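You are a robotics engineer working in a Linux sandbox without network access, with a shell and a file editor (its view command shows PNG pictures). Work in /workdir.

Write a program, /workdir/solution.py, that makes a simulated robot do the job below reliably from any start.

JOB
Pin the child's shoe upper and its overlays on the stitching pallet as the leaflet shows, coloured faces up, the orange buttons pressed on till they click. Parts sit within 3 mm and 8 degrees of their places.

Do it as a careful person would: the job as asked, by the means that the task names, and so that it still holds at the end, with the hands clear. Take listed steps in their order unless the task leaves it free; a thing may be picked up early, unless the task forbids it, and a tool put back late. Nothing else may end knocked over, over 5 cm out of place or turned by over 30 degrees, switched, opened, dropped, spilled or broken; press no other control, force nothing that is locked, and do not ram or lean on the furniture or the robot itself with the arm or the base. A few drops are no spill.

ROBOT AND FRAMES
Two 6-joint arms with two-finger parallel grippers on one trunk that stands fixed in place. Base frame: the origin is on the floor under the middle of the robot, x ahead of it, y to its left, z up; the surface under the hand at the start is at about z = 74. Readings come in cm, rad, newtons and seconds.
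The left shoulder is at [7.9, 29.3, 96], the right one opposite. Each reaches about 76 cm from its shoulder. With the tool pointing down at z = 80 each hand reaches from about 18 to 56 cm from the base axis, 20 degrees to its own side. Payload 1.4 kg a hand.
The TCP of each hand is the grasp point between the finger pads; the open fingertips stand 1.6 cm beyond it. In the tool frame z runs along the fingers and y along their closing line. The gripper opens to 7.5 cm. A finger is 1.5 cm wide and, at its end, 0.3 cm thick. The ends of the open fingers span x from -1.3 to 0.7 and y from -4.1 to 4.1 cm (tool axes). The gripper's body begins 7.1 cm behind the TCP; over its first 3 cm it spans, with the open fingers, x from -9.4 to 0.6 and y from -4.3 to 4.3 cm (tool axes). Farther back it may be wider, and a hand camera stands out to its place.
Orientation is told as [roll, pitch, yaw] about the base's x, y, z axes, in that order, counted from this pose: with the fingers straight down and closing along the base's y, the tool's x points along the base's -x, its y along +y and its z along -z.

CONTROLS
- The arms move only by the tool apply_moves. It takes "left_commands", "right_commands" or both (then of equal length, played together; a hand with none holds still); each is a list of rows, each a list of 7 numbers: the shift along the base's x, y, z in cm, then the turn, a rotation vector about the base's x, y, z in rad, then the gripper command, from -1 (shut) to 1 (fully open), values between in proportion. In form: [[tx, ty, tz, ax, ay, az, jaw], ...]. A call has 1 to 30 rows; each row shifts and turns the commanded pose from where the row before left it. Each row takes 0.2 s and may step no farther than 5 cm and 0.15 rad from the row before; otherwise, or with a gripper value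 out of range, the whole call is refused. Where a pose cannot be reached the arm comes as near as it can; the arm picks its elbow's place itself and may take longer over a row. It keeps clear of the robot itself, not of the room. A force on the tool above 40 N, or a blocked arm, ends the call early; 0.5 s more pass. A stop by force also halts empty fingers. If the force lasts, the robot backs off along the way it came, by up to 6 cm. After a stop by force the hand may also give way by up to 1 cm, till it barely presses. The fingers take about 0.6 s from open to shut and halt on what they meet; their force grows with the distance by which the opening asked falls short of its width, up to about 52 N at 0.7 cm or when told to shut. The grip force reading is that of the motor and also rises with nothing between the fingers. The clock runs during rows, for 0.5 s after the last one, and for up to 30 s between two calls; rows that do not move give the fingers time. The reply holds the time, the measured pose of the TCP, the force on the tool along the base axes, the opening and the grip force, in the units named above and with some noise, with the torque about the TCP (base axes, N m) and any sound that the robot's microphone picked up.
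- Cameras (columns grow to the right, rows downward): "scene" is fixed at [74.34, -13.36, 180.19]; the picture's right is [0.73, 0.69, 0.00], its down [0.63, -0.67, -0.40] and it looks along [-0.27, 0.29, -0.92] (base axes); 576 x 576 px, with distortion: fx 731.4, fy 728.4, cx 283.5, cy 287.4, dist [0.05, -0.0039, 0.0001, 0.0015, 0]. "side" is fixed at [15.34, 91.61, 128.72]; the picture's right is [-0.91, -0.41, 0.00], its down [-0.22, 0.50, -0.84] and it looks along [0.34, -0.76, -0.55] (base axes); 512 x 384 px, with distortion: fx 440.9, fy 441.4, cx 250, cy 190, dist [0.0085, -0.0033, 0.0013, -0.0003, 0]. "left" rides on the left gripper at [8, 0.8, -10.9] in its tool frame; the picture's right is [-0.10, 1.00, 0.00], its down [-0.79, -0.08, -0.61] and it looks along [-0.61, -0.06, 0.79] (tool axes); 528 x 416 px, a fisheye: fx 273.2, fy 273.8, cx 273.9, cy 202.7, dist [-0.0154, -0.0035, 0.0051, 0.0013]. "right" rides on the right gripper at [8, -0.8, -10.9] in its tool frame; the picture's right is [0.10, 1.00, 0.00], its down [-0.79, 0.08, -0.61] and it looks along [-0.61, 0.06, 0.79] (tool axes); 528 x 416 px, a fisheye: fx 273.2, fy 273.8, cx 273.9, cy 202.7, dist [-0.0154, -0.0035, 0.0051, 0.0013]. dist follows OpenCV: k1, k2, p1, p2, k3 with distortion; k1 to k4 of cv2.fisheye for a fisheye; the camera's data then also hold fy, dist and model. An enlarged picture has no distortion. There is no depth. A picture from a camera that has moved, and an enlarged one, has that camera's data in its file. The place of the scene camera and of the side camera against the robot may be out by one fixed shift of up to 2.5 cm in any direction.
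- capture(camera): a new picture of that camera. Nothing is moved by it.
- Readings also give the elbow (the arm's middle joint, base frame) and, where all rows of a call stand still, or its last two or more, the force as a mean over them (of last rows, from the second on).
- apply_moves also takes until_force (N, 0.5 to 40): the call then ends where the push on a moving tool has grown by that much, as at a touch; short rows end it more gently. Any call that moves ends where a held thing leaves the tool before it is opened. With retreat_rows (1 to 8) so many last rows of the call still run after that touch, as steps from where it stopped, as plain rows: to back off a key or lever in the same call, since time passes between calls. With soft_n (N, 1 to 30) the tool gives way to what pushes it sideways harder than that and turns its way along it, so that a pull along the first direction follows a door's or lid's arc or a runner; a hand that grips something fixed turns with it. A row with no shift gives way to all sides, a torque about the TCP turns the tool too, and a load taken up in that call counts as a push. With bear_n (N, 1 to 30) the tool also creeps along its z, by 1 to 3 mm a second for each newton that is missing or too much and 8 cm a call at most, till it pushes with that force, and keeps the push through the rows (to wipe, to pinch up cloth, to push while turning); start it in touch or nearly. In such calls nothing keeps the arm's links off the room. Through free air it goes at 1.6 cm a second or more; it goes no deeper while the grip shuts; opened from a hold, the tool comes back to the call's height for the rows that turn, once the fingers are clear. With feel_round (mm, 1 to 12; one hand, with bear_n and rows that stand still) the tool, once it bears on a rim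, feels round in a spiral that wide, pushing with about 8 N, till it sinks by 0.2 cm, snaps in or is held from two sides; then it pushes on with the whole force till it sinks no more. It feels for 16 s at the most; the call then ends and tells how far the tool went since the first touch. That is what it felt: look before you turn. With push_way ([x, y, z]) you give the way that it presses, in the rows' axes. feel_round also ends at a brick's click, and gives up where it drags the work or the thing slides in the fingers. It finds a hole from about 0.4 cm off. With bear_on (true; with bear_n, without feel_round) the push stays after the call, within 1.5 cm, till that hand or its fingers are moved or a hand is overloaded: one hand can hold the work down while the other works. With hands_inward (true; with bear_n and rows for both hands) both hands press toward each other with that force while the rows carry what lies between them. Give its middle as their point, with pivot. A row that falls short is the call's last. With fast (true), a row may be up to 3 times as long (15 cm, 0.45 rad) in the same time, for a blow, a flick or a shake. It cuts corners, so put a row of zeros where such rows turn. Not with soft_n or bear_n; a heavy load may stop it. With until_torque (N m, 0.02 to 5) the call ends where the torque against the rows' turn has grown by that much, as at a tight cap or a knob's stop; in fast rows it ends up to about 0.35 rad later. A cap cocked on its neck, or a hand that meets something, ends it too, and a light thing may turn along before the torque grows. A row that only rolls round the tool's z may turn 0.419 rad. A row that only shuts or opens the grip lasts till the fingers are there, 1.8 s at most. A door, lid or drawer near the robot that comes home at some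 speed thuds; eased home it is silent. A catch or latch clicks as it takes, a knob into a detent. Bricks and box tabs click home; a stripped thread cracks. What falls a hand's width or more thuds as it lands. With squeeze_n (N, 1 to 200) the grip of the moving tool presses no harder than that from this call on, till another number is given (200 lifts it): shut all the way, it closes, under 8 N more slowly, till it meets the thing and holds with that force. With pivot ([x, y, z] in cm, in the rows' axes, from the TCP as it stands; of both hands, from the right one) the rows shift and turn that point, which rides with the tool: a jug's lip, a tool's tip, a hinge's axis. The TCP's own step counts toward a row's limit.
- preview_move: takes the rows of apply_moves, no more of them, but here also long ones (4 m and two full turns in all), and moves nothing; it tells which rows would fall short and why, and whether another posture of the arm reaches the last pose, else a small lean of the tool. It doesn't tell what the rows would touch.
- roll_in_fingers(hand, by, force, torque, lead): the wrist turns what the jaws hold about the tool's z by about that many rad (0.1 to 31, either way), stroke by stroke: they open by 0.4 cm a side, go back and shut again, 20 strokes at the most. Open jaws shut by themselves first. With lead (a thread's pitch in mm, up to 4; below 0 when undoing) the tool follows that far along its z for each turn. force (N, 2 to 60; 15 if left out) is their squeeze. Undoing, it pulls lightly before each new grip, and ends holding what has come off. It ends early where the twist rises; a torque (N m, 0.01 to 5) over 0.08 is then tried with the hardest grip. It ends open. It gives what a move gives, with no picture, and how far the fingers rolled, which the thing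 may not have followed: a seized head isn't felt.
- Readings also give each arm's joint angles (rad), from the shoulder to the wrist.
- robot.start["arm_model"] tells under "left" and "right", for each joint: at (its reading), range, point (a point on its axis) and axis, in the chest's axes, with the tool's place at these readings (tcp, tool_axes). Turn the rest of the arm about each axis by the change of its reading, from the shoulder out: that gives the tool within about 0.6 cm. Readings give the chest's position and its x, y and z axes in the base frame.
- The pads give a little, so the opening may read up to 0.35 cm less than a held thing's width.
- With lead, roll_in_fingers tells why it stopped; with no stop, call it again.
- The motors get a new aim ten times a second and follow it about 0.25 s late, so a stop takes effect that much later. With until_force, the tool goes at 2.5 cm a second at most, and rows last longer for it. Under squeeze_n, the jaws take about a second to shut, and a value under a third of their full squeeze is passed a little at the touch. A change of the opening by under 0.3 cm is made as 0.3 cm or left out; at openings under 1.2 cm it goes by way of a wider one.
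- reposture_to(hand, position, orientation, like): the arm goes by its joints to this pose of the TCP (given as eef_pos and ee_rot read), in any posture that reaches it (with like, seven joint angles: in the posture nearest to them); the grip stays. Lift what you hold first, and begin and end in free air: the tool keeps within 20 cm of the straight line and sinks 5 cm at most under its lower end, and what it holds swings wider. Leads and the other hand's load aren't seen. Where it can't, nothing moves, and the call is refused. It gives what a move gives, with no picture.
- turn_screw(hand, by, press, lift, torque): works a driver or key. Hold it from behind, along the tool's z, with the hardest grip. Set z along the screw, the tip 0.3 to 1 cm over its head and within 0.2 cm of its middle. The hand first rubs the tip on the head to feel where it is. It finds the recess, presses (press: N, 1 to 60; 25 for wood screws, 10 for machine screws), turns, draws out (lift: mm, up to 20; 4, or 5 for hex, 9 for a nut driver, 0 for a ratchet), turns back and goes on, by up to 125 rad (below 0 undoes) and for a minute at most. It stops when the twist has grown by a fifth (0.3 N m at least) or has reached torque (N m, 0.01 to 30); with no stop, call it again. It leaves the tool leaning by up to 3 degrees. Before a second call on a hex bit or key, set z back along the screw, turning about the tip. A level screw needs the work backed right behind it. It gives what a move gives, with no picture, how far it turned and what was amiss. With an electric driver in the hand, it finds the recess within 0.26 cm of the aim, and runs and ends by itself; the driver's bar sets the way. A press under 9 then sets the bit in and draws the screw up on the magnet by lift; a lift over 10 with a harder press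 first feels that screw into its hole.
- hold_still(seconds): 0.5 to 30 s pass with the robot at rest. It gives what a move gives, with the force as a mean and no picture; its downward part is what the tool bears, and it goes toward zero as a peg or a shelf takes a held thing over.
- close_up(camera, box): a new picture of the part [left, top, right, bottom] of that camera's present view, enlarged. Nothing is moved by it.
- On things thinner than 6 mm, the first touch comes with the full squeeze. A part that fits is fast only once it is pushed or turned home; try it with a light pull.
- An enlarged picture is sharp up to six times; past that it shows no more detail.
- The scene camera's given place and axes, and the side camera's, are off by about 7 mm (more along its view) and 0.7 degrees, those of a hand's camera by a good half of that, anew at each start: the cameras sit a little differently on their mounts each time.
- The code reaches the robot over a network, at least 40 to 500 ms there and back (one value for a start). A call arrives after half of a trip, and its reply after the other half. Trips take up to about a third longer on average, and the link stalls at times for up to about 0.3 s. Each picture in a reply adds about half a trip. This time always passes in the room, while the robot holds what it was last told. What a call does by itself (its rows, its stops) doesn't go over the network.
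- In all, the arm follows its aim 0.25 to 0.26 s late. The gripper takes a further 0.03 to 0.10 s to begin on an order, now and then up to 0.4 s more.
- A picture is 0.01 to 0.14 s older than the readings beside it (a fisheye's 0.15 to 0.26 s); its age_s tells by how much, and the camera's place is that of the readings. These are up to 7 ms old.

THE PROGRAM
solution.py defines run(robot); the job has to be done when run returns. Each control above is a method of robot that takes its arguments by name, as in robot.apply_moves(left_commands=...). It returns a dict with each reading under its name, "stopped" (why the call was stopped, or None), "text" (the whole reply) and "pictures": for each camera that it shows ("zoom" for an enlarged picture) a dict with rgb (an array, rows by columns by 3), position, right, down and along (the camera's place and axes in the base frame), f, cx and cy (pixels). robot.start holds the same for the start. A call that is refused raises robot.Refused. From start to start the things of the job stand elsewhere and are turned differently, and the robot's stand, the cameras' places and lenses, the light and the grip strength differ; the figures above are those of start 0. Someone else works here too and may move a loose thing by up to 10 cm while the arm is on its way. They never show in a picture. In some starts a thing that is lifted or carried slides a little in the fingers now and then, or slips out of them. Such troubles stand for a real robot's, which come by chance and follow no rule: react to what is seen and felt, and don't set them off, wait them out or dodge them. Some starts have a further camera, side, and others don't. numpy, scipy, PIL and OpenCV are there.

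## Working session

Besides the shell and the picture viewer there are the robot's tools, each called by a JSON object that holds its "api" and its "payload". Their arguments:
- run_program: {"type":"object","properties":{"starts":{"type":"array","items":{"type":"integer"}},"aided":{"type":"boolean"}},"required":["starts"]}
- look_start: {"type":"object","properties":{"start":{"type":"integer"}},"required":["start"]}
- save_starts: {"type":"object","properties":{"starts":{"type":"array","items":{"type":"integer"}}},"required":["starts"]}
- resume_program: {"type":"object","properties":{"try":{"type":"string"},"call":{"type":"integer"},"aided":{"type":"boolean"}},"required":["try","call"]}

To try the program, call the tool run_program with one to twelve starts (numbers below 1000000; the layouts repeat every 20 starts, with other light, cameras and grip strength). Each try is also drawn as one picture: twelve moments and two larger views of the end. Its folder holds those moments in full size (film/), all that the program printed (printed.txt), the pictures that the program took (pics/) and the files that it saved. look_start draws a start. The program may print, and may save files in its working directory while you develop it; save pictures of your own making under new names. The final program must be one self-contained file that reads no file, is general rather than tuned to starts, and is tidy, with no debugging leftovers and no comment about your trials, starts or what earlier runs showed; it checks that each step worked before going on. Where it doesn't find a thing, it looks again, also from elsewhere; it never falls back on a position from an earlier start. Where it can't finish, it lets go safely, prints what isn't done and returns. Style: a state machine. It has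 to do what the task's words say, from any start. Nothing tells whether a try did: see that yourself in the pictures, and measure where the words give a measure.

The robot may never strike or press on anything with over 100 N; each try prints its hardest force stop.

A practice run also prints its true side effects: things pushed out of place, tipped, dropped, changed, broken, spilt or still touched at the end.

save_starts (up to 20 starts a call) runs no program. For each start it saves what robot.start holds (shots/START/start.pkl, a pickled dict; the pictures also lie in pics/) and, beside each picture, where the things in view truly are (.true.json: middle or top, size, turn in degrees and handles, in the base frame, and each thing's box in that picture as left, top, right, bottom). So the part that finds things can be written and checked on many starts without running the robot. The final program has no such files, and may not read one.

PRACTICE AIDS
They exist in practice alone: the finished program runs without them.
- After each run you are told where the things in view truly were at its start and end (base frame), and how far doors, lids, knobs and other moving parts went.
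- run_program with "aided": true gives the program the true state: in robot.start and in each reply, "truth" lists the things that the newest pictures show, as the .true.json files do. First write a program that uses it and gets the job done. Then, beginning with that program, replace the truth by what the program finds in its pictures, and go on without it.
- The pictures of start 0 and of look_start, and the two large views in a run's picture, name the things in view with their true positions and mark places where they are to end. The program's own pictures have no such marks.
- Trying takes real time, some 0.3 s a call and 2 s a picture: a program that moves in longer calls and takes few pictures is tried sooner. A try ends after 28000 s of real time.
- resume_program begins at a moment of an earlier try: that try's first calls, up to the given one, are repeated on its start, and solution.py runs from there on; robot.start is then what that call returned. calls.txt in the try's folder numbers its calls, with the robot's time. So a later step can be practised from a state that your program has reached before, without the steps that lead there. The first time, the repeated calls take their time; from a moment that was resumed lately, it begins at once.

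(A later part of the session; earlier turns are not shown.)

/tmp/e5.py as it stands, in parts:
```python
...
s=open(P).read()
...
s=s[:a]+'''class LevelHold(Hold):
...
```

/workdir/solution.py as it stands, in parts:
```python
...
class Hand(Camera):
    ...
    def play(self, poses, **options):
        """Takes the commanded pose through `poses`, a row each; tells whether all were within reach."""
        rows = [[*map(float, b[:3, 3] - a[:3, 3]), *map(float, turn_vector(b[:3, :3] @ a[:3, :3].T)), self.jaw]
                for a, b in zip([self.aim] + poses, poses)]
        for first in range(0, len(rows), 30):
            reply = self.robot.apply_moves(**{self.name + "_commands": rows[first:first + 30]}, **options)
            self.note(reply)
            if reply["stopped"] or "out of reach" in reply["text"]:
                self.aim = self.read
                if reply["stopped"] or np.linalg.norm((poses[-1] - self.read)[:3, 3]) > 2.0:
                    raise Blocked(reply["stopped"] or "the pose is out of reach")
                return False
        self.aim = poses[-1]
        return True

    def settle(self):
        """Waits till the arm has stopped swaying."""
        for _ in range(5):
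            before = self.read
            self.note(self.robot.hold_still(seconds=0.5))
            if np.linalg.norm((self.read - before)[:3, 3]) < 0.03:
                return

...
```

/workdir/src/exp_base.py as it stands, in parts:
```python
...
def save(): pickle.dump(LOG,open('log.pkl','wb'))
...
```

{"api": "run_program", "payload": {"starts": [328,329,330,331,332,333,334,335,336,337,338,339]}}

```text
start 328: the program ran to its end; ended at 828 s after 569 calls; force stops 0; side effects: none; picture: runs/048_start328/film.png
truly, at the start (base frame, cm): stitching pallet middle [48.7, 20.6, 75.2], turned -89.0 degrees; mesh vamp middle [38.6, 49.2, 75.9], turned -106.0 degrees; toe cap middle [58.2, -2.0, 75.7], turned -90.0 degrees; eyestay middle [45.0, -2.0, 75.7], turned 0.0 degrees; side panel middle [50.7, 2.4, 75.7], turned 90.0 degrees; eyestay middle [40.0, -2.0, 75.7], turned 0.0 degrees; side panel middle [50.7, -6.4, 75.7], turned -90.0 degrees; clamp button middle [57.9, 42.6, 74.6], turned -1.0 degrees; clamp button middle [32.4, 33.8, 74.6], turned 124.0 degrees; clamp button middle [54.0, 39.8, 74.6], turned 71.0 degrees; thumb screw middle [38.0, -41.8, 77.3], turned -90.0 degrees; last thimble middle [38.0, -36.2, 77.3], turned -90.0 degrees; parts block middle [38.0, -39.0, 76.1], turned -90.0 degrees; last forepart middle [45.5, -59.3, 76.2], turned -86.0 degrees; last stand middle [52.5, -39.0, 75.7], turned -180.0 degrees; last heel middle [40.5, -19.0, 77.0], turned -98.0 degrees
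truly, at the end (base frame, cm): stitching pallet middle [48.7, 20.6, 75.2], turned -89.0 degrees; mesh vamp middle [49.2, 20.7, 75.2], turned -89.0 degrees; toe cap middle [42.9, 20.4, 75.5], turned -89.0 degrees; eyestay middle [52.1, 17.9, 75.5], turned 95.0 degrees; side panel middle [53.4, 27.3, 75.5], turned 99.0 degrees; eyestay middle [52.0, 23.5, 75.5], turned 87.0 degrees; side panel middle [53.7, 14.2, 75.5], turned -97.0 degrees; clamp button middle [53.5, 13.1, 76.3], turned -75.0 degrees; clamp button middle [41.5, 20.4, 76.3], turned 113.0 degrees; clamp button middle [53.1, 28.3, 76.3], turned 27.0 degrees; vamp rest middle [38.1, 49.4, 74.8], turned -106.0 degrees; cleat middle [37.5, 68.4, 75.7], turned -90.0 degrees; thumb screw middle [38.0, -41.8, 77.3], turned -90.0 degrees; short stud middle [37.5, 73.6, 75.8], turned -90.0 degrees; parts block middle [38.0, -39.0, 76.1], turned -90.0 degrees; last thimble middle [38.0, -36.2, 77.3], turned -90.0 degrees

start 329: the program ran to its end; ended at 704 s after 541 calls; force stops 0; side effects: none; picture: runs/048_start329/film.png
truly, at the start (base frame, cm): stitching pallet middle [44.0, 6.0, 75.2], turned -89.0 degrees; mesh vamp middle [41.2, 31.0, 75.9], turned -83.0 degrees; toe cap middle [49.4, -19.1, 75.7], turned -87.0 degrees; eyestay middle [36.1, -19.7, 75.7], turned 3.0 degrees; side panel middle [41.6, -15.1, 75.7], turned 93.0 degrees; eyestay middle [31.1, -19.9, 75.7], turned 3.0 degrees; side panel middle [42.0, -23.9, 75.7], turned -87.0 degrees; clamp button middle [55.7, 21.4, 74.6], turned -13.0 degrees; clamp button middle [26.8, 21.8, 74.6], turned -107.0 degrees; clamp button middle [28.7, -4.7, 74.6], turned -115.0 degrees; overlay board middle [40.6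, -19.5, 74.8], turned -87.0 degrees; last heel middle [35.5, -34.0, 77.0], turned -98.0 degrees; instep block middle [49.3, -34.1, 75.3], turned -84.0 degrees; vamp rest middle [40.7, 31.0, 74.8], turned -83.0 degrees; last thimble middle [33.0, -51.2, 77.3], turned -90.0 degrees; parts block middle [33.0, -54.0, 76.1], turned -90.0 degrees
truly, at the end (base frame, cm): stitching pallet middle [44.0, 6.0, 75.2], turned -89.0 degrees; mesh vamp middle [44.5, 6.1, 75.2], turned -89.0 degrees; toe cap middle [38.1, 6.0, 75.5], turned -89.0 degrees; eyestay middle [47.4, 3.3, 75.5], turned -85.0 degrees; side panel middle [48.7, 12.6, 75.5], turned 96.0 degrees; eyestay middle [47.3, 8.8, 75.5], turned 87.0 degrees; side panel middle [48.9, -0.4, 75.5], turned -97.0 degrees; clamp button middle [48.5, 13.7, 76.3], turned -57.0 degrees; clamp button middle [36.8, 5.9, 76.3], turned 118.0 degrees; clamp button middle [48.7, -1.6, 76.3], turned -160.0 degrees; thumb screw middle [33.0, -56.8, 77.3], turned -90.0 degrees; last thimble middle [33.0, -51.2, 77.3], turned -90.0 degrees; short stud middle [32.5, 58.6, 75.8], turned -90.0 degrees; cleat middle [32.5, 53.4, 75.7], turned -90.0 degrees; parts block middle [33.0, -54.0, 76.1], turned -90.0 degrees; cleat middle [37.5, 58.6, 75.7], turned -90.0 degrees

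start 330: the program ran to its end; ended at 1103 s after 730 calls; force stops 0; side effects: none; picture: runs/048_start330/film.png
truly, at the start (base frame, cm): stitching pallet middle [45.8, 11.0, 75.2], turned -90.0 degrees; mesh vamp middle [47.3, 40.5, 75.9], turned -95.0 degrees; toe cap middle [61.6, -11.4, 75.7], turned -84.0 degrees; eyestay middle [48.4, -12.7, 75.7], turned 6.0 degrees; side panel middle [53.6, -7.7, 75.7], turned 96.0 degrees; eyestay middle [43.4, -13.2, 75.7], turned 6.0 degrees; side panel middle [54.5, -16.5, 75.7], turned -84.0 degrees; clamp button middle [35.3, 26.5, 74.6], turned 23.0 degrees; clamp button middle [33.1, 36.7, 74.6], turned -45.0 degrees; clamp button middle [32.7, -16.0, 74.6], turned -56.0 degrees; thumb screw middle [38.0, -51.8, 77.3], turned -90.0 degrees; last thimble middle [38.0, -46.2, 77.3], turned -90.0 degrees; parts block middle [38.0, -49.0, 76.1], turned -90.0 degrees; last stand middle [52.5, -49.0, 75.7], turned -180.0 degrees; last heel middle [40.5, -29.0, 77.0], turned -98.0 degrees; last forepart middle [45.5, -69.2, 76.2], turned -86.0 degrees
truly, at the end (base frame, cm): stitching pallet middle [45.8, 11.0, 75.2], turned -90.0 degrees; mesh vamp middle [46.3, 11.1, 75.2], turned -91.0 degrees; toe cap middle [39.9, 11.1, 75.5], turned -90.0 degrees; eyestay middle [49.1, 8.2, 75.5], turned -87.0 degrees; side panel middle [50.7, 17.6, 75.5], turned 98.0 degrees; eyestay middle [49.2, 13.8, 75.5], turned 85.0 degrees; side panel middle [50.5, 4.4, 75.5], turned -98.0 degrees; clamp button middle [38.6, 11.1, 76.3], turned -110.0 degrees; clamp button middle [50.5, 18.6, 76.3], turned -180.0 degrees; clamp button middle [50.4, 3.3, 76.3], turned 53.0 degrees; cleat middle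 [37.5, 58.4, 75.7], turned -90.0 degrees; thumb screw middle [38.0, -51.8, 77.3], turned -90.0 degrees; short stud middle [37.5, 63.6, 75.8], turned -90.0 degrees; last thimble middle [38.0, -46.2, 77.3], turned -90.0 degrees; parts block middle [38.0, -49.0, 76.1], turned -90.0 degrees; short stud middle [42.5, 58.4, 75.8], turned -90.0 degrees

start 331: the program ran to its end; ended at 1181 s after 755 calls; force stops 0; side effects: none; picture: runs/048_start331/film.png
truly, at the start (base frame, cm): stitching pallet middle [58.6, 22.7, 75.2], turned 179.0 degrees; mesh vamp middle [54.5, 47.9, 75.9], turned -88.0 degrees; toe cap middle [57.3, -2.3, 75.7], turned -90.0 degrees; eyestay middle [44.1, -2.4, 75.7], turned 0.0 degrees; side panel middle [49.8, 2.1, 75.7], turned 90.0 degrees; eyestay middle [39.1, -2.4, 75.7], turned 0.0 degrees; side panel middle [49.8, -6.7, 75.7], turned -90.0 degrees; clamp button middle [39.3, 38.7, 74.6], turned 0.0 degrees; clamp button middle [40.6, 22.4, 74.6], turned 178.0 degrees; clamp button middle [38.0, 11.0, 74.6], turned -11.0 degrees; last heel middle [45.5, -19.0, 77.0], turned -98.0 degrees; overlay board middle [48.6, -2.3, 74.8], turned -90.0 degrees; vamp rest middle [54.0, 47.8, 74.8], turned -88.0 degrees; last thimble middle [43.0, -36.2, 77.3], turned -90.0 degrees; parts block middle [43.0, -39.0, 76.1], turned -90.0 degrees; instep block middle [59.3, -19.1, 75.3], turned -84.0 degrees
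truly, at the end (base frame, cm): stitching pallet middle [58.6, 22.7, 75.2], turned 179.0 degrees; mesh vamp middle [58.5, 22.2, 75.2], turned 179.0 degrees; toe cap middle [58.8, 28.5, 75.5], turned 179.0 degrees; eyestay middle [55.8, 19.5, 75.5], turned 3.0 degrees; side panel middle [52.0, 18.1, 75.5], turned 171.0 degrees; eyestay middle [61.3, 19.3, 75.5], turned -6.0 degrees; side panel middle [65.2, 17.8, 75.5], turned 6.0 degrees; clamp button middle [58.8, 29.9, 76.3], turned -76.0 degrees; clamp button middle [50.9, 18.2, 76.3], turned 133.0 degrees; clamp button middle [66.2, 17.9, 76.3], turned 62.0 degrees; thumb screw middle [43.0, -41.8, 77.3], turned -90.0 degrees; cleat middle [42.5, 68.4, 75.7], turned -90.0 degrees; parts block middle [43.0, -39.0, 76.1], turned -90.0 degrees; last thimble middle [43.0, -36.2, 77.3], turned -90.0 degrees; short stud middle [42.5, 73.6, 75.8], turned -90.0 degrees

start 332: the program ran to its end; ended at 1032 s after 716 calls; force stops 0; side effects: none; picture: runs/048_start332/film.png
truly, at the start (base frame, cm): stitching pallet middle [54.0, 12.5, 75.2], turned 95.0 degrees; mesh vamp middle [52.0, 40.6, 75.9], turned -97.0 degrees; toe cap middle [58.6, -13.9, 75.7], turned -89.0 degrees; eyestay middle [45.4, -14.2, 75.7], turned 1.0 degrees; side panel middle [51.0, -9.7, 75.7], turned 91.0 degrees; eyestay middle [40.4, -14.3, 75.7], turned 1.0 degrees; side panel middle [51.2, -18.5, 75.7], turned -89.0 degrees; clamp button middle [31.4, 13.5, 74.6], turned -23.0 degrees; clamp button middle [32.5, 21.0, 74.6], turned -78.0 degrees; clamp button middle [37.4, 18.2, 74.6], turned 88.0 degrees; thumb screw middle [38.0, -51.8, 77.3], turned -90.0 degrees; last thimble middle [38.0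, -46.2, 77.3], turned -90.0 degrees; parts block middle [38.0, -49.0, 76.1], turned -90.0 degrees; last heel middle [40.5, -29.0, 77.0], turned -98.0 degrees; cleat middle [37.5, 58.4, 75.7], turned -90.0 degrees; short stud middle [42.5, 58.4, 75.8], turned -90.0 degrees
truly, at the end (base frame, cm): stitching pallet middle [54.1, 12.5, 75.2], turned 95.0 degrees; mesh vamp middle [53.6, 12.4, 75.2], turned 96.0 degrees; toe cap middle [59.8, 13.0, 75.5], turned 96.0 degrees; eyestay middle [51.1, 9.4, 75.5], turned 92.0 degrees; side panel middle [48.6, 18.6, 75.5], turned 87.0 degrees; eyestay middle [50.5, 14.9, 75.5], turned 99.0 degrees; side panel middle [49.9, 5.5, 75.5], turned -77.0 degrees; clamp button middle [61.2, 13.1, 76.3], turned 55.0 degrees; clamp button middle [48.7, 19.6, 76.3], turned 31.0 degrees; clamp button middle [50.1, 4.4, 76.3], turned 138.0 degrees; thumb screw middle [38.0, -51.8, 77.3], turned -90.0 degrees; last thimble middle [38.0, -46.2, 77.3], turned -90.0 degrees; parts block middle [38.0, -49.0, 76.1], turned -90.0 degrees; cleat middle [37.5, 58.4, 75.7], turned -90.0 degrees; short stud middle [37.5, 63.6, 75.8], turned -90.0 degrees; short stud middle [42.5, 58.4, 75.8], turned -90.0 degrees

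start 333: the program ran to its end; ended at 1010 s after 682 calls; force stops 0; side effects: none; picture: runs/048_start333/film.png
truly, at the start (base frame, cm): stitching pallet middle [52.3, 1.2, 75.2], turned -85.0 degrees; mesh vamp middle [54.9, 28.8, 75.9], turned -84.0 degrees; toe cap middle [63.5, -21.9, 75.7], turned -86.0 degrees; eyestay middle [50.3, -22.8, 75.7], turned 4.0 degrees; side panel middle [55.7, -18.0, 75.7], turned 94.0 degrees; eyestay middle [45.3, -23.1, 75.7], turned 4.0 degrees; side panel middle [56.3, -26.8, 75.7], turned -86.0 degrees; clamp button middle [35.4, 12.6, 74.6], turned 169.0 degrees; clamp button middle [35.3, 3.4, 74.6], turned -51.0 degrees; clamp button middle [38.4, 22.5, 74.6], turned -91.0 degrees; last thimble middle [43.0, -56.2, 77.3], turned -90.0 degrees; thumb screw middle [43.0, -61.8, 77.3], turned -90.0 degrees; parts block middle [43.0, -59.0, 76.1], turned -90.0 degrees; last heel middle [45.5, -39.0, 77.0], turned -98.0 degrees; vamp rest middle [54.4, 28.7, 74.8], turned -84.0 degrees; overlay board middle [54.8, -22.5, 74.8], turned -86.0 degrees
truly, at the end (base frame, cm): stitching pallet middle [52.3, 1.2, 75.2], turned -85.0 degrees; mesh vamp middle [52.8, 1.3, 75.2], turned -85.0 degrees; toe cap middle [46.5, 0.7, 75.5], turned -84.0 degrees; eyestay middle [55.3, 4.3, 75.5], turned -89.0 degrees; side panel middle [56.5, 8.3, 75.5], turned 103.0 degrees; eyestay middle [55.9, -1.2, 75.5], turned -81.0 degrees; side panel middle [57.7, -4.8, 75.5], turned -92.0 degrees; clamp button middle [56.2, 9.3, 76.3], turned -141.0 degrees; clamp button middle [57.6, -5.9, 76.3], turned -28.0 degrees; clamp button middle [45.1, 0.6, 76.3], turned -41.0 degrees; thumb screw middle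 [43.0, -61.8, 77.3], turned -90.0 degrees; last thimble middle [43.0, -56.2, 77.3], turned -90.0 degrees; short stud middle [42.5, 53.6, 75.8], turned -90.0 degrees; parts block middle [43.0, -59.0, 76.1], turned -90.0 degrees; cleat middle [42.5, 48.4, 75.7], turned -90.0 degrees; cleat middle [47.5, 53.6, 75.7], turned -90.0 degrees

start 334: the program ran to its end; ended at 911 s after 653 calls; force stops 0; side effects: none; picture: runs/048_start334/film.png
truly, at the start (base frame, cm): stitching pallet middle [48.3, 11.6, 75.2], turned -91.0 degrees; mesh vamp middle [47.9, 38.3, 75.9], turned -63.0 degrees; toe cap middle [53.6, -11.4, 75.7], turned -91.0 degrees; eyestay middle [40.4, -11.3, 75.7], turned -1.0 degrees; side panel middle [46.1, -7.0, 75.7], turned 89.0 degrees; eyestay middle [35.4, -11.2, 75.7], turned -1.0 degrees; side panel middle [46.0, -15.8, 75.7], turned -91.0 degrees; clamp button middle [32.5, 11.8, 74.6], turned 67.0 degrees; clamp button middle [26.0, 5.0, 74.6], turned 34.0 degrees; clamp button middle [26.7, 30.0, 74.6], turned 4.0 degrees; thumb screw middle [33.0, -51.8, 77.3], turned -90.0 degrees; last thimble middle [33.0, -46.2, 77.3], turned -90.0 degrees; parts block middle [33.0, -49.0, 76.1], turned -90.0 degrees; last stand middle [47.5, -49.0, 75.7], turned -180.0 degrees; last forepart middle [40.5, -69.3, 76.2], turned -86.0 degrees; last heel middle [35.5, -29.0, 77.0], turned -98.0 degrees
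truly, at the end (base frame, cm): stitching pallet middle [48.3, 11.6, 75.2], turned -91.0 degrees; mesh vamp middle [48.9, 11.5, 75.2], turned -91.0 degrees; toe cap middle [42.6, 11.7, 75.5], turned -91.0 degrees; eyestay middle [51.7, 14.4, 75.5], turned 85.0 degrees; side panel middle [53.2, 18.1, 75.5], turned 98.0 degrees; eyestay middle [51.6, 8.7, 75.5], turned 94.0 degrees; side panel middle [53.0, 5.0, 75.5], turned -98.0 degrees; clamp button middle [52.8, 3.8, 76.3], turned 109.0 degrees; clamp button middle [41.1, 11.7, 76.3], turned 46.0 degrees; clamp button middle [53.1, 19.1, 76.3], turned 48.0 degrees; thumb screw middle [33.0, -51.8, 77.3], turned -90.0 degrees; cleat middle [32.5, 58.4, 75.7], turned -90.0 degrees; short stud middle [32.5, 63.6, 75.8], turned -90.0 degrees; last thimble middle [33.0, -46.2, 77.3], turned -90.0 degrees; parts block middle [33.0, -49.0, 76.1], turned -90.0 degrees; short stud middle [37.5, 58.4, 75.8], turned -90.0 degrees

start 335: the program ran to its end; ended at 791 s after 482 calls; force stops 0; side effects: none; picture: runs/048_start335/film.png
truly, at the start (base frame, cm): stitching pallet middle [52.4, 11.7, 75.2], turned -94.0 degrees; mesh vamp middle [53.8, 38.3, 75.9], turned -85.0 degrees; toe cap middle [60.5, -12.3, 75.7], turned -89.0 degrees; eyestay middle [47.3, -12.7, 75.7], turned 1.0 degrees; side panel middle [52.9, -8.1, 75.7], turned 91.0 degrees; eyestay middle [42.3, -12.8, 75.7], turned 1.0 degrees; side panel middle [53.1, -16.9, 75.7], turned -89.0 degrees; clamp button middle [32.2, -8.4, 74.6], turned 8.0 degrees; clamp button middle [36.9, 29.9, 74.6], turned -171.0 degrees; clamp button middle [32.8, -1.1, 74.6], turned -90.0 degrees; thumb screw middle [38.0, -51.8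, 77.3], turned -90.0 degrees; last thimble middle [38.0, -46.2, 77.3], turned -90.0 degrees; parts block middle [38.0, -49.0, 76.1], turned -90.0 degrees; last heel middle [40.5, -29.0, 77.0], turned -98.0 degrees; last stand middle [52.5, -49.0, 75.7], turned -180.0 degrees; last forepart middle [45.5, -69.3, 76.2], turned -86.0 degrees
truly, at the end (base frame, cm): stitching pallet middle [52.4, 11.7, 75.2], turned -94.0 degrees; mesh vamp middle [53.0, 11.7, 75.2], turned -94.0 degrees; toe cap middle [46.7, 12.2, 75.5], turned -94.0 degrees; eyestay middle [56.0, 14.3, 75.5], turned 81.0 degrees; side panel middle [53.0, -8.1, 75.7], turned 92.0 degrees; eyestay middle [43.1, -12.8, 75.4], turned 31.0 degrees; side panel middle [53.2, -16.9, 75.7], turned -88.0 degrees; clamp button middle [32.2, -8.4, 74.6], turned 8.0 degrees; clamp button middle [36.9, 29.9, 74.6], turned -171.0 degrees; clamp button middle [32.8, -1.1, 74.6], turned -90.0 degrees; thumb screw middle [38.0, -51.8, 77.3], turned -90.0 degrees; short stud middle [37.5, 63.6, 75.8], turned -90.0 degrees; last thimble middle [38.0, -46.2, 77.3], turned -90.0 degrees; parts block middle [38.0, -49.0, 76.1], turned -90.0 degrees; short stud middle [42.5, 58.4, 75.8], turned -90.0 degrees; cleat middle [47.5, 58.4, 75.7], turned -90.0 degrees
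Not done: the eyestay is not pinned.
Not done: the side panel is not pinned.
Not done: the side panel is not pinned.
Not done: the button is not pinned.
Not done: the button is not pinned.
Not done: the button is not pinned.

start 336: the program ran to its end; ended at 994 s after 705 calls; force stops 0; side effects: none; picture: runs/048_start336/film.png
truly, at the start (base frame, cm): stitching pallet middle [53.4, 11.3, 75.2], turned -92.0 degrees; mesh vamp middle [46.3, 39.2, 75.9], turned -74.0 degrees; toe cap middle [59.8, -12.1, 75.7], turned -85.0 degrees; eyestay middle [46.6, -13.3, 75.7], turned 5.0 degrees; side panel middle [51.9, -8.4, 75.7], turned 95.0 degrees; eyestay middle [41.6, -13.8, 75.7], turned 5.0 degrees; side panel middle [52.7, -17.2, 75.7], turned -85.0 degrees; clamp button middle [37.3, 19.1, 74.6], turned 85.0 degrees; clamp button middle [36.9, 9.6, 74.6], turned 173.0 degrees; clamp button middle [38.5, 23.5, 74.6], turned 11.0 degrees; last heel middle [45.5, -29.0, 77.0], turned -98.0 degrees; overlay board middle [51.1, -12.9, 74.8], turned -85.0 degrees; instep block middle [59.3, -29.1, 75.3], turned -84.0 degrees; last thimble middle [43.0, -46.2, 77.3], turned -90.0 degrees; vamp rest middle [45.8, 39.1, 74.8], turned -74.0 degrees; parts block middle [43.0, -49.0, 76.1], turned -90.0 degrees
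truly, at the end (base frame, cm): stitching pallet middle [53.4, 11.3, 75.2], turned -92.0 degrees; mesh vamp middle [53.9, 11.2, 75.2], turned -92.0 degrees; toe cap middle [47.7, 11.5, 75.5], turned -92.0 degrees; eyestay middle [56.7, 8.4, 75.5], turned 92.0 degrees; side panel middle [58.0, 4.6, 75.5], turned -100.0 degrees; eyestay middle [56.9, 13.9, 75.5], turned 84.0 degrees; side panel middle [58.5, 17.7, 75.5], turned 96.0 degrees; clamp button middle [46.2, 11.5, 76.3], turned 39.0 degrees; clamp button middle [58.4, 18.7, 76.3], turned -146.0 degrees; clamp button middle [57.8, 3.4, 76.3], turned 20.0 degrees; thumb screw middle [43.0, -51.8, 77.3], turned -90.0 degrees; cleat middle [42.5, 58.4, 75.7], turned -90.0 degrees; short stud middle [42.5, 63.6, 75.8], turned -90.0 degrees; last thimble middle [43.0, -46.2, 77.3], turned -90.0 degrees; parts block middle [43.0, -49.0, 76.1], turned -90.0 degrees; short stud middle [47.5, 58.4, 75.8], turned -90.0 degrees

start 337: the program ran to its end; ended at 1400 s after 848 calls; force stops 0; side effects: none; picture: runs/048_start337/film.png
truly, at the start (base frame, cm): stitching pallet middle [54.0, 7.0, 75.2], turned -90.0 degrees; mesh vamp middle [55.5, 35.6, 75.9], turned -83.0 degrees; toe cap middle [62.1, -15.2, 75.7], turned -83.0 degrees; eyestay middle [48.9, -16.7, 75.7], turned 7.0 degrees; side panel middle [54.1, -11.7, 75.7], turned 97.0 degrees; eyestay middle [44.0, -17.3, 75.7], turned 7.0 degrees; side panel middle [55.1, -20.4, 75.7], turned -83.0 degrees; clamp button middle [37.5, 10.9, 74.6], turned -39.0 degrees; clamp button middle [36.9, 22.6, 74.6], turned 85.0 degrees; clamp button middle [69.4, -1.8, 74.6], turned 66.0 degrees; last heel middle [45.5, -34.0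, 77.0], turned -98.0 degrees; overlay board middle [53.4, -16.2, 74.8], turned -83.0 degrees; cleat middle [42.5, 53.4, 75.7], turned -90.0 degrees; short stud middle [42.5, 58.6, 75.8], turned -90.0 degrees; short stud middle [47.5, 53.4, 75.8], turned -90.0 degrees; cleat middle [47.5, 58.6, 75.7], turned -90.0 degrees
truly, at the end (base frame, cm): stitching pallet middle [54.0, 7.0, 75.2], turned -90.0 degrees; mesh vamp middle [54.4, 7.1, 75.2], turned -90.0 degrees; toe cap middle [48.1, 7.1, 75.5], turned -90.0 degrees; eyestay middle [57.2, 9.9, 75.5], turned 86.0 degrees; side panel middle [58.7, 0.5, 75.5], turned -98.0 degrees; eyestay middle [57.3, 4.3, 75.5], turned 94.0 degrees; side panel middle [58.7, 13.6, 75.5], turned 99.0 degrees; clamp button middle [58.6, 14.7, 76.3], turned 6.0 degrees; clamp button middle [46.8, 7.0, 76.3], turned 38.0 degrees; clamp button middle [58.6, -0.6, 76.3], turned 29.0 degrees; thumb screw middle [43.0, -56.8, 77.3], turned -90.0 degrees; short stud middle [42.5, 58.6, 75.8], turned -90.0 degrees; cleat middle [42.5, 53.4, 75.7], turned -90.0 degrees; last thimble middle [43.0, -51.2, 77.3], turned -90.0 degrees; parts block middle [43.0, -54.0, 76.1], turned -90.0 degrees; cleat middle [47.5, 58.6, 75.7], turned -90.0 degrees

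start 338: the program ran to its end; ended at 768 s after 572 calls; force stops 0; side effects: none; picture: runs/048_start338/film.png
truly, at the start (base frame, cm): stitching pallet middle [41.0, 21.9, 75.2], turned -87.0 degrees; mesh vamp middle [44.6, 49.7, 75.9], turned -90.0 degrees; toe cap middle [55.6, -3.4, 75.7], turned -93.0 degrees; eyestay middle [42.4, -2.7, 75.7], turned -3.0 degrees; side panel middle [48.3, 1.4, 75.7], turned 87.0 degrees; eyestay middle [37.4, -2.4, 75.7], turned -3.0 degrees; side panel middle [47.8, -7.4, 75.7], turned -93.0 degrees; clamp button middle [31.7, 43.0, 74.6], turned 64.0 degrees; clamp button middle [29.1, 50.1, 74.6], turned -66.0 degrees; clamp button middle [28.8, 1.2, 74.6], turned -91.0 degrees; thumb screw middle [33.0, -41.8, 77.3], turned -90.0 degrees; last thimble middle [33.0, -36.2, 77.3], turned -90.0 degrees; parts block middle [33.0, -39.0, 76.1], turned -90.0 degrees; last stand middle [47.5, -39.0, 75.7], turned -180.0 degrees; last heel middle [35.5, -19.0, 77.0], turned -98.0 degrees; last forepart middle [40.5, -59.2, 76.2], turned -86.0 degrees
truly, at the end (base frame, cm): stitching pallet middle [41.0, 21.9, 75.2], turned -87.0 degrees; mesh vamp middle [41.5, 21.9, 75.2], turned -87.0 degrees; toe cap middle [35.3, 21.5, 75.5], turned -87.0 degrees; eyestay middle [44.2, 24.8, 75.5], turned 89.0 degrees; side panel middle [45.4, 28.7, 75.5], turned 101.0 degrees; eyestay middle [44.5, 19.3, 75.5], turned 97.0 degrees; side panel middle [46.3, 15.6, 75.5], turned -95.0 degrees; clamp button middle [46.1, 14.5, 76.3], turned 55.0 degrees; clamp button middle [45.2, 29.8, 76.3], turned -106.0 degrees; clamp button middle [33.8, 21.4, 76.3], turned -132.0 degrees; cleat middle [32.5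, 68.4, 75.7], turned -90.0 degrees; thumb screw middle [33.0, -41.8, 77.3], turned -90.0 degrees; short stud middle [32.5, 73.6, 75.8], turned -90.0 degrees; short stud middle [37.5, 68.4, 75.8], turned -90.0 degrees; parts block middle [33.0, -39.0, 76.1], turned -90.0 degrees; last forepart middle [40.5, -59.2, 76.2], turned -86.0 degrees

start 339: the program ran to its end; ended at 900 s after 690 calls; force stops 0; side effects: none; picture: runs/048_start339/film.png
truly, at the start (base frame, cm): stitching pallet middle [53.9, 17.5, 75.2], turned -90.0 degrees; mesh vamp middle [42.2, 41.9, 75.9], turned -87.0 degrees; toe cap middle [61.5, -6.4, 75.7], turned -80.0 degrees; eyestay middle [48.4, -8.6, 75.7], turned 10.0 degrees; side panel middle [53.3, -3.3, 75.7], turned 100.0 degrees; eyestay middle [43.5, -9.4, 75.7], turned 10.0 degrees; side panel middle [54.8, -12.0, 75.7], turned -80.0 degrees; clamp button middle [51.5, 46.4, 74.6], turned -62.0 degrees; clamp button middle [33.9, 10.2, 74.6], turned -6.0 degrees; clamp button middle [36.1, 20.2, 74.6], turned 24.0 degrees; thumb screw middle [43.0, -46.8, 77.3], turned -90.0 degrees; last thimble middle [43.0, -41.2, 77.3], turned -90.0 degrees; parts block middle [43.0, -44.0, 76.1], turned -90.0 degrees; last heel middle [45.5, -24.0, 77.0], turned -98.0 degrees; vamp rest middle [41.7, 41.9, 74.8], turned -87.0 degrees; last forepart middle [50.5, -64.2, 76.2], turned -86.0 degrees
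truly, at the end (base frame, cm): stitching pallet middle [53.9, 17.5, 75.2], turned -90.0 degrees; mesh vamp middle [54.4, 17.5, 75.2], turned -90.0 degrees; toe cap middle [48.2, 17.6, 75.5], turned -90.0 degrees; eyestay middle [57.3, 14.7, 75.5], turned 94.0 degrees; side panel middle [58.7, 24.1, 75.5], turned 98.0 degrees; eyestay middle [57.3, 20.3, 75.5], turned 86.0 degrees; side panel middle [58.7, 11.0, 75.5], turned -98.0 degrees; clamp button middle [58.6, 25.1, 76.3], turned -138.0 degrees; clamp button middle [46.7, 17.5, 76.3], turned -50.0 degrees; clamp button middle [58.5, 9.8, 76.3], turned -85.0 degrees; thumb screw middle [43.0, -46.8, 77.3], turned -90.0 degrees; cleat middle [42.5, 63.4, 75.7], turned -90.0 degrees; parts block middle [43.0, -44.0, 76.1], turned -90.0 degrees; short stud middle [42.5, 68.6, 75.8], turned -90.0 degrees; last thimble middle [43.0, -41.2, 77.3], turned -90.0 degrees; vamp rest middle [41.7, 41.9, 74.8], turned -87.0 degrees
lay was stopped: stopped in row 1 (right hand): the held thing left the tool; the commanded pose is now the measured one
```

```bash
cd /workdir; cmp solution.py runs/048_start335/solution.py && cmp solution.py final_048.py && echo same; cat runs/048_start335/printed.txt; ls runs/048_start335/pics | grep png | sed -n 55,125p | tr '\n' ' '; echo; sed -n 165,275p runs/048_start335/calls.txt | tr '\n' ';' | sed 's/apply_moves/mv/g; s/hold_still/hs/g; s/ s / /g'
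```

```text
same
Not done: the eyestay is not pinned.
Not done: the side panel is not pinned.
Not done: the side panel is not pinned.
Not done: the button is not pinned.
Not done: the button is not pinned.
Not done: the button is not pinned.
161_right.png 162_zoom.png 168_right.png 169_zoom.png 174_scene.png 175_zoom.png 176_zoom.png 177_zoom.png 182_left.png 183_zoom.png 187_left.png 188_zoom.png 191_left.png 192_zoom.png 208_scene.png 209_zoom.png 210_zoom.png 214_left.png 215_zoom.png 220_left.png 221_zoom.png 232_left.png 233_zoom.png 238_left.png 239_zoom.png 243_left.png 244_zoom.png 248_left.png 249_zoom.png 252_left.png 253_zoom.png 256_left.png 257_zoom.png 262_left.png 263_zoom.png 267_scene.png 268_zoom.png 271_left.png 272_zoom.png 273_zoom.png 276_left.png 277_zoom.png 278_zoom.png 282_left.png 285_left.png 286_zoom.png 287_zoom.png 288_zoom.png 291_left.png 295_left.png 300_right.png 301_zoom.png 302_zoom.png 307_right.png 308_zoom.png 309_zoom.png 314_right.png 315_zoom.png 316_zoom.png 317_zoom.png 318_zoom.png 321_right.png 322_zoom.png 323_zoom.png 327_right.png 330_right.png 333_scene.png 334_zoom.png 337_left.png 338_zoom.png 339_zoom.png 
165 255.2 mv;166 256.4 hs;167 257.5 mv;168 258.7 hs;169 259.9 mv;170 261.5 mv;171 262.6 mv;172 263.7 mv;173 265.4 mv;174 266.6 hs;175 273.5 mv;176 275.2 mv;177 276.4 hs;178 276.7 capture;179 277.3 close_up;180 279.0 close_up;181 287.2 mv;182 289.0 mv;183 290.3 hs;184 290.5 capture;185 291.1 close_up;186 293.6 mv;187 294.9 hs;188 296.1 hs;189 296.3 capture;190 296.9 close_up;191 298.7 mv;192 299.9 hs;193 301.1 hs;194 302.2 mv;195 303.4 hs;196 304.7 hs;197 305.6 mv;198 306.7 mv;199 307.8 mv;200 308.7 mv;201 309.0 capture;202 309.4 close_up;203 311.4 mv;204 312.6 hs;205 313.8 hs;206 314.0 capture;207 314.4 close_up;208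 319.4 mv;209 320.6 hs;210 321.8 hs;211 322.1 capture;212 322.4 close_up;213 326.1 mv;214 327.3 hs;215 327.5 capture;216 327.9 close_up;217 332.7 mv;218 334.0 hs;219 334.2 capture;220 334.6 close_up;221 338.0 mv;222 339.2 hs;223 339.6 capture;224 339.9 close_up;225 350.5 mv;226 352.4 mv;227 353.6 hs;228 353.9 capture;229 354.3 close_up;230 362.2 mv;231 363.6 hs;232 364.8 hs;233 365.0 capture;234 365.6 close_up;235 371.4 mv;236 372.6 hs;237 372.9 capture;238 373.7 close_up;239 375.3 close_up;240 379.7 mv;241 380.9 hs;242 381.2 capture;243 382.0 close_up;244 383.3 close_up;245 387.8 mv;246 389.0 hs;247 389.2 capture;248 392.8 mv;249 394.0 hs;250 394.2 capture;251 395.0 close_up;252 396.5 close_up;253 398.3 close_up;254 403.9 mv;255 405.1 hs;256 405.3 capture;257 408.7 mv;258 409.9 hs;259 410.1 capture;260 413.7 mv;261 414.9 hs;262 419.7 mv;263 420.9 hs;264 421.1 capture;265 421.8 close_up;266 423.3 close_up;267 427.8 mv;268 429.0 hs;269 430.3 hs;270 430.5 capture;271 431.2 close_up;272 432.7 close_up;273 437.1 mv;274 438.3 hs;275 439.5 hs;
```

View /workdir/runs/048_start335/film.png

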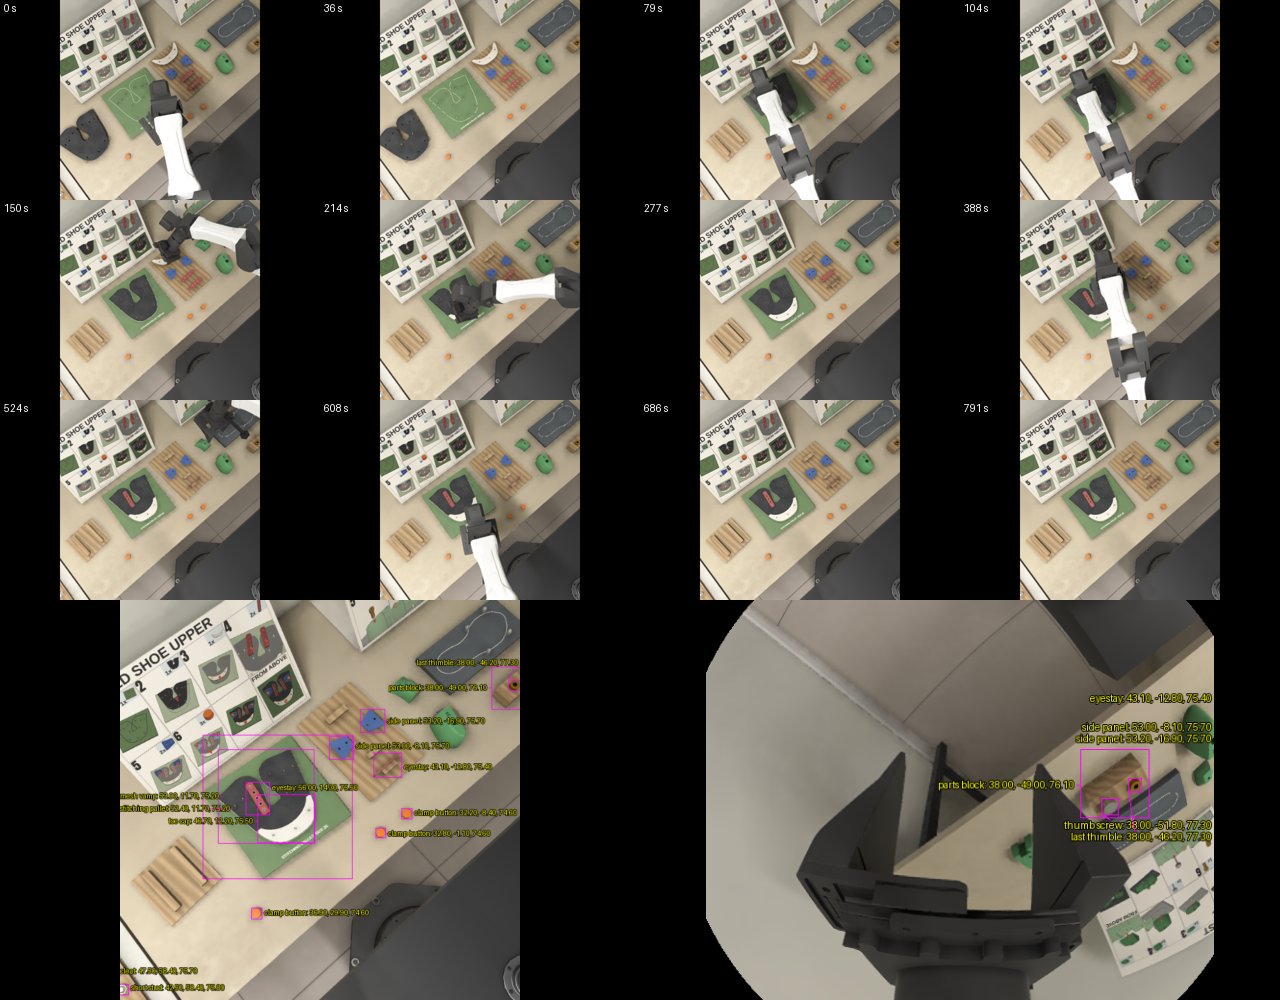

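```bash
cd /workdir && cmp solution.py final_048.py && echo same && python3 -m py_compile solution.py && echo compiles && wc -l solution.py && grep -nE "open\(|pickle|imwrite|imread|np\.save|np\.load|truth" solution.py | head; ls runs/048; d=$(ls -d runs/048/*335* | head -1); ls $d; tail -30 $d/printed.txt; ls $d/pics | grep png | sed -n '1,200p' | tr '\n' ' '
```

```text
same
compiles
1840 solution.py
__pycache__
final_019.py
final_030.py
final_048.py
pics
runs
shots
solution.py
src
src_bak1
src_bak10
src_bak11
src_bak12
src_bak2
src_bak3
src_bak4
src_bak5
src_bak6
src_bak7
src_bak8
src_bak9
start0
toolsls: cannot access 'runs/048': No such file or directory
ls: cannot access 'runs/048/*335*': No such file or directory
tail: cannot open '/printed.txt' for reading: No such file or directory
ls: cannot access '/pics': No such file or directory
```

```bash
cd /workdir && ls runs | tail -30; find runs -maxdepth 2 -name '*335*'
```

```text
032_start290
033_start280
034_start290
035_start280
036_start290
037_start280
038_start290
039_start290
040_start290
041_start290
042_start280
043_start290
044_start280
045_start290
046_start280
047_start213
047_start217
047_start290
048_start328
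048_start329
048_start330
048_start331
048_start332
048_start333
048_start334
048_start335
048_start336
048_start337
048_start338
048_start339
runs/048_start335
```

```bash
cd /workdir/runs/048_start335 && ls; cat printed.txt | tail -30; ls pics | grep png | tr '\n' ' '; echo; sed -n '155,215p' calls.txt | cut -c1-200
```

```text
calls.txt
film
film.png
pics
printed.txt
solution.py
Not done: the eyestay is not pinned.
Not done: the side panel is not pinned.
Not done: the side panel is not pinned.
Not done: the button is not pinned.
Not done: the button is not pinned.
Not done: the button is not pinned.
000_left.png 000_right.png 000_scene.png 000_side.png 009_scene.png 010_zoom.png 011_zoom.png 016_right.png 017_zoom.png 018_right.png 020_zoom.png 027_left.png 028_zoom.png 029_left.png 030_zoom.png 034_left.png 035_zoom.png 040_left.png 041_zoom.png 048_left.png 049_zoom.png 055_left.png 056_zoom.png 060_left.png 061_zoom.png 065_left.png 066_zoom.png 079_left.png 080_zoom.png 087_left.png 088_zoom.png 091_left.png 092_zoom.png 097_left.png 098_zoom.png 102_scene.png 103_zoom.png 104_zoom.png 108_right.png 109_zoom.png 112_right.png 113_zoom.png 121_right.png 122_zoom.png 126_right.png 127_zoom.png 132_right.png 133_zoom.png 136_right.png 137_zoom.png 148_right.png 149_zoom.png 157_right.png 158_zoom.png 161_right.png 162_zoom.png 168_right.png 169_zoom.png 174_scene.png 175_zoom.png 176_zoom.png 177_zoom.png 182_left.png 183_zoom.png 187_left.png 188_zoom.png 191_left.png 192_zoom.png 208_scene.png 209_zoom.png 210_zoom.png 214_left.png 215_zoom.png 220_left.png 221_zoom.png 232_left.png 233_zoom.png 238_left.png 239_zoom.png 243_left.png 244_zoom.png 248_left.png 249_zoom.png 252_left.png 253_zoom.png 256_left.png 257_zoom.png 262_left.png 263_zoom.png 267_scene.png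 268_zoom.png 271_left.png 272_zoom.png 273_zoom.png 276_left.png 277_zoom.png 278_zoom.png 282_left.png 285_left.png 286_zoom.png 287_zoom.png 288_zoom.png 291_left.png 295_left.png 300_right.png 301_zoom.png 302_zoom.png 307_right.png 308_zoom.png 309_zoom.png 314_right.png 315_zoom.png 316_zoom.png 317_zoom.png 318_zoom.png 321_right.png 322_zoom.png 323_zoom.png 327_right.png 330_right.png 333_scene.png 334_zoom.png 337_left.png 338_zoom.png 339_zoom.png 342_left.png 343_zoom.png 346_left.png 350_left.png 351_zoom.png 352_zoom.png 355_left.png 358_left.png 365_right.png 366_zoom.png 367_zoom.png 371_right.png 372_zoom.png 377_right.png 378_zoom.png 379_zoom.png 380_zoom.png 381_zoom.png 385_right.png 386_zoom.png 387_zoom.png 388_zoom.png 391_right.png 395_right.png 399_scene.png 400_zoom.png 403_left.png 404_zoom.png 405_zoom.png 408_left.png 409_zoom.png 410_zoom.png 411_zoom.png 415_left.png 419_left.png 420_zoom.png 421_zoom.png 425_left.png 428_left.png 434_right.png 435_zoom.png 436_zoom.png 440_right.png 441_zoom.png 442_zoom.png 446_right.png 447_zoom.png 448_zoom.png 449_zoom.png 450_zoom.png 451_zoom.png 454_right.png 455_zoom.png 456_zoom.png 459_right.png 463_right.png 466_scene.png 467_zoom.png 471_left.png 472_zoom.png 475_left.png 476_zoom.png 477_zoom.png 480_left.png 483_left.png 484_zoom.png 485_zoom.png 486_zoom.png 490_left.png 493_left.png 498_right.png 499_zoom.png 500_zoom.png 503_right.png 504_zoom.png 505_zoom.png 506_zoom.png 509_right.png 510_zoom.png 511_zoom.png 513_zoom.png 514_zoom.png 517_right.png 518_zoom.png 519_zoom.png 523_right.png 526_right.png 
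155 243.8 s close_up
156 246.1 s apply_moves
157 247.3 s hold_still
158 248.5 s hold_still
159 248.8 s capture
160 249.2 s close_up
161 251.6 s apply_moves
162 252.8 s hold_still
163 253.0 s capture
164 253.4 s close_up
165 255.2 s apply_moves
166 256.4 s hold_still
167 257.5 s apply_moves
168 258.7 s hold_still
169 259.9 s apply_moves
170 261.5 s apply_moves
171 262.6 s apply_moves
172 263.7 s apply_moves
173 265.4 s apply_moves
174 266.6 s hold_still
175 273.5 s apply_moves
176 275.2 s apply_moves
177 276.4 s hold_still
178 276.7 s capture
179 277.3 s close_up
180 279.0 s close_up
181 287.2 s apply_moves
182 289.0 s apply_moves
183 290.3 s hold_still
184 290.5 s capture
185 291.1 s close_up
186 293.6 s apply_moves
187 294.9 s hold_still
188 296.1 s hold_still
189 296.3 s capture
190 296.9 s close_up
191 298.7 s apply_moves
192 299.9 s hold_still
193 301.1 s hold_still
194 302.2 s apply_moves
195 303.4 s hold_still
196 304.7 s hold_still
197 305.6 s apply_moves
198 306.7 s apply_moves
199 307.8 s apply_moves
200 308.7 s apply_moves
201 309.0 s capture
202 309.4 s close_up
203 311.4 s apply_moves
204 312.6 s hold_still
205 313.8 s hold_still
206 314.0 s capture
207 314.4 s close_up
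208 319.4 s apply_moves
209 320.6 s hold_still
210 321.8 s hold_still
211 322.1 s capture
212 322.4 s close_up
213 326.1 s apply_moves
214 327.3 s hold_still
215 327.5 s capture
```

```bash
cd /workdir/runs && for d in 048_start*; do echo "== $d"; tail -6 $d/printed.txt | cut -c1-220; done
```

```text
== 048_start328
== 048_start329
== 048_start330
== 048_start331
== 048_start332
== 048_start333
== 048_start334
== 048_start335
Not done: the eyestay is not pinned.
Not done: the side panel is not pinned.
Not done: the side panel is not pinned.
Not done: the button is not pinned.
Not done: the button is not pinned.
Not done: the button is not pinned.
== 048_start336
== 048_start337
== 048_start338
== 048_start339
lay was stopped: stopped in row 1 (right hand): the held thing left the tool; the commanded pose is now the measured one
```

```bash
cd /workdir/runs/048_start335 && python3 -c "
from PIL import Image, ImageDraw
names=['176_zoom','183_zoom','188_zoom','191_left','192_zoom','208_scene','209_zoom','210_zoom','214_left','215_zoom','220_left','221_zoom']
W=440
im=Image.new('RGB',(W*4,W*3),'white')
for i,n in enumerate(names):
    a=Image.open('pics/%s.png'%n).convert('RGB'); a.thumbnail((W,W))
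    ImageDraw.Draw(a).text((4,4),n,fill=(255,0,0))
    im.paste(a,((i%4)*W,(i//4)*W))
im.save('/tmp/m335.png')
"; grep -n -E "capture|close_up" calls.txt | awk '{print $1,$2,$4}' | sed -n '40,90p' | tr '\n' ';'
```

```text
102:102 156.5 close_up;105:105 159.7 capture;106:106 160.1 close_up;110:110 169.3 capture;111:111 169.7 close_up;114:114 175.2 capture;115:115 175.6 close_up;124:124 192.4 capture;125:125 192.8 close_up;132:132 204.5 capture;133:133 204.9 close_up;136:136 209.3 capture;137:137 209.7 close_up;142:142 217.0 capture;143:143 217.4 close_up;147:147 229.1 capture;148:148 229.6 close_up;149:149 231.3 close_up;150:150 231.8 close_up;154:154 243.1 capture;155:155 243.8 close_up;159:159 248.8 capture;160:160 249.2 close_up;163:163 253.0 capture;164:164 253.4 close_up;178:178 276.7 capture;179:179 277.3 close_up;180:180 279.0 close_up;184:184 290.5 capture;185:185 291.1 close_up;189:189 296.3 capture;190:190 296.9 close_up;201:201 309.0 capture;202:202 309.4 close_up;206:206 314.0 capture;207:207 314.4 close_up;211:211 322.1 capture;212:212 322.4 close_up;215:215 327.5 capture;216:216 327.9 close_up;219:219 334.2 capture;220:220 334.6 close_up;223:223 339.6 capture;224:224 339.9 close_up;228:228 353.9 capture;229:229 354.3 close_up;233:233 365.0 capture;234:234 365.6 close_up;237:237 372.9 capture;238:238 373.7 close_up;239:239 375.3 close_up;
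```

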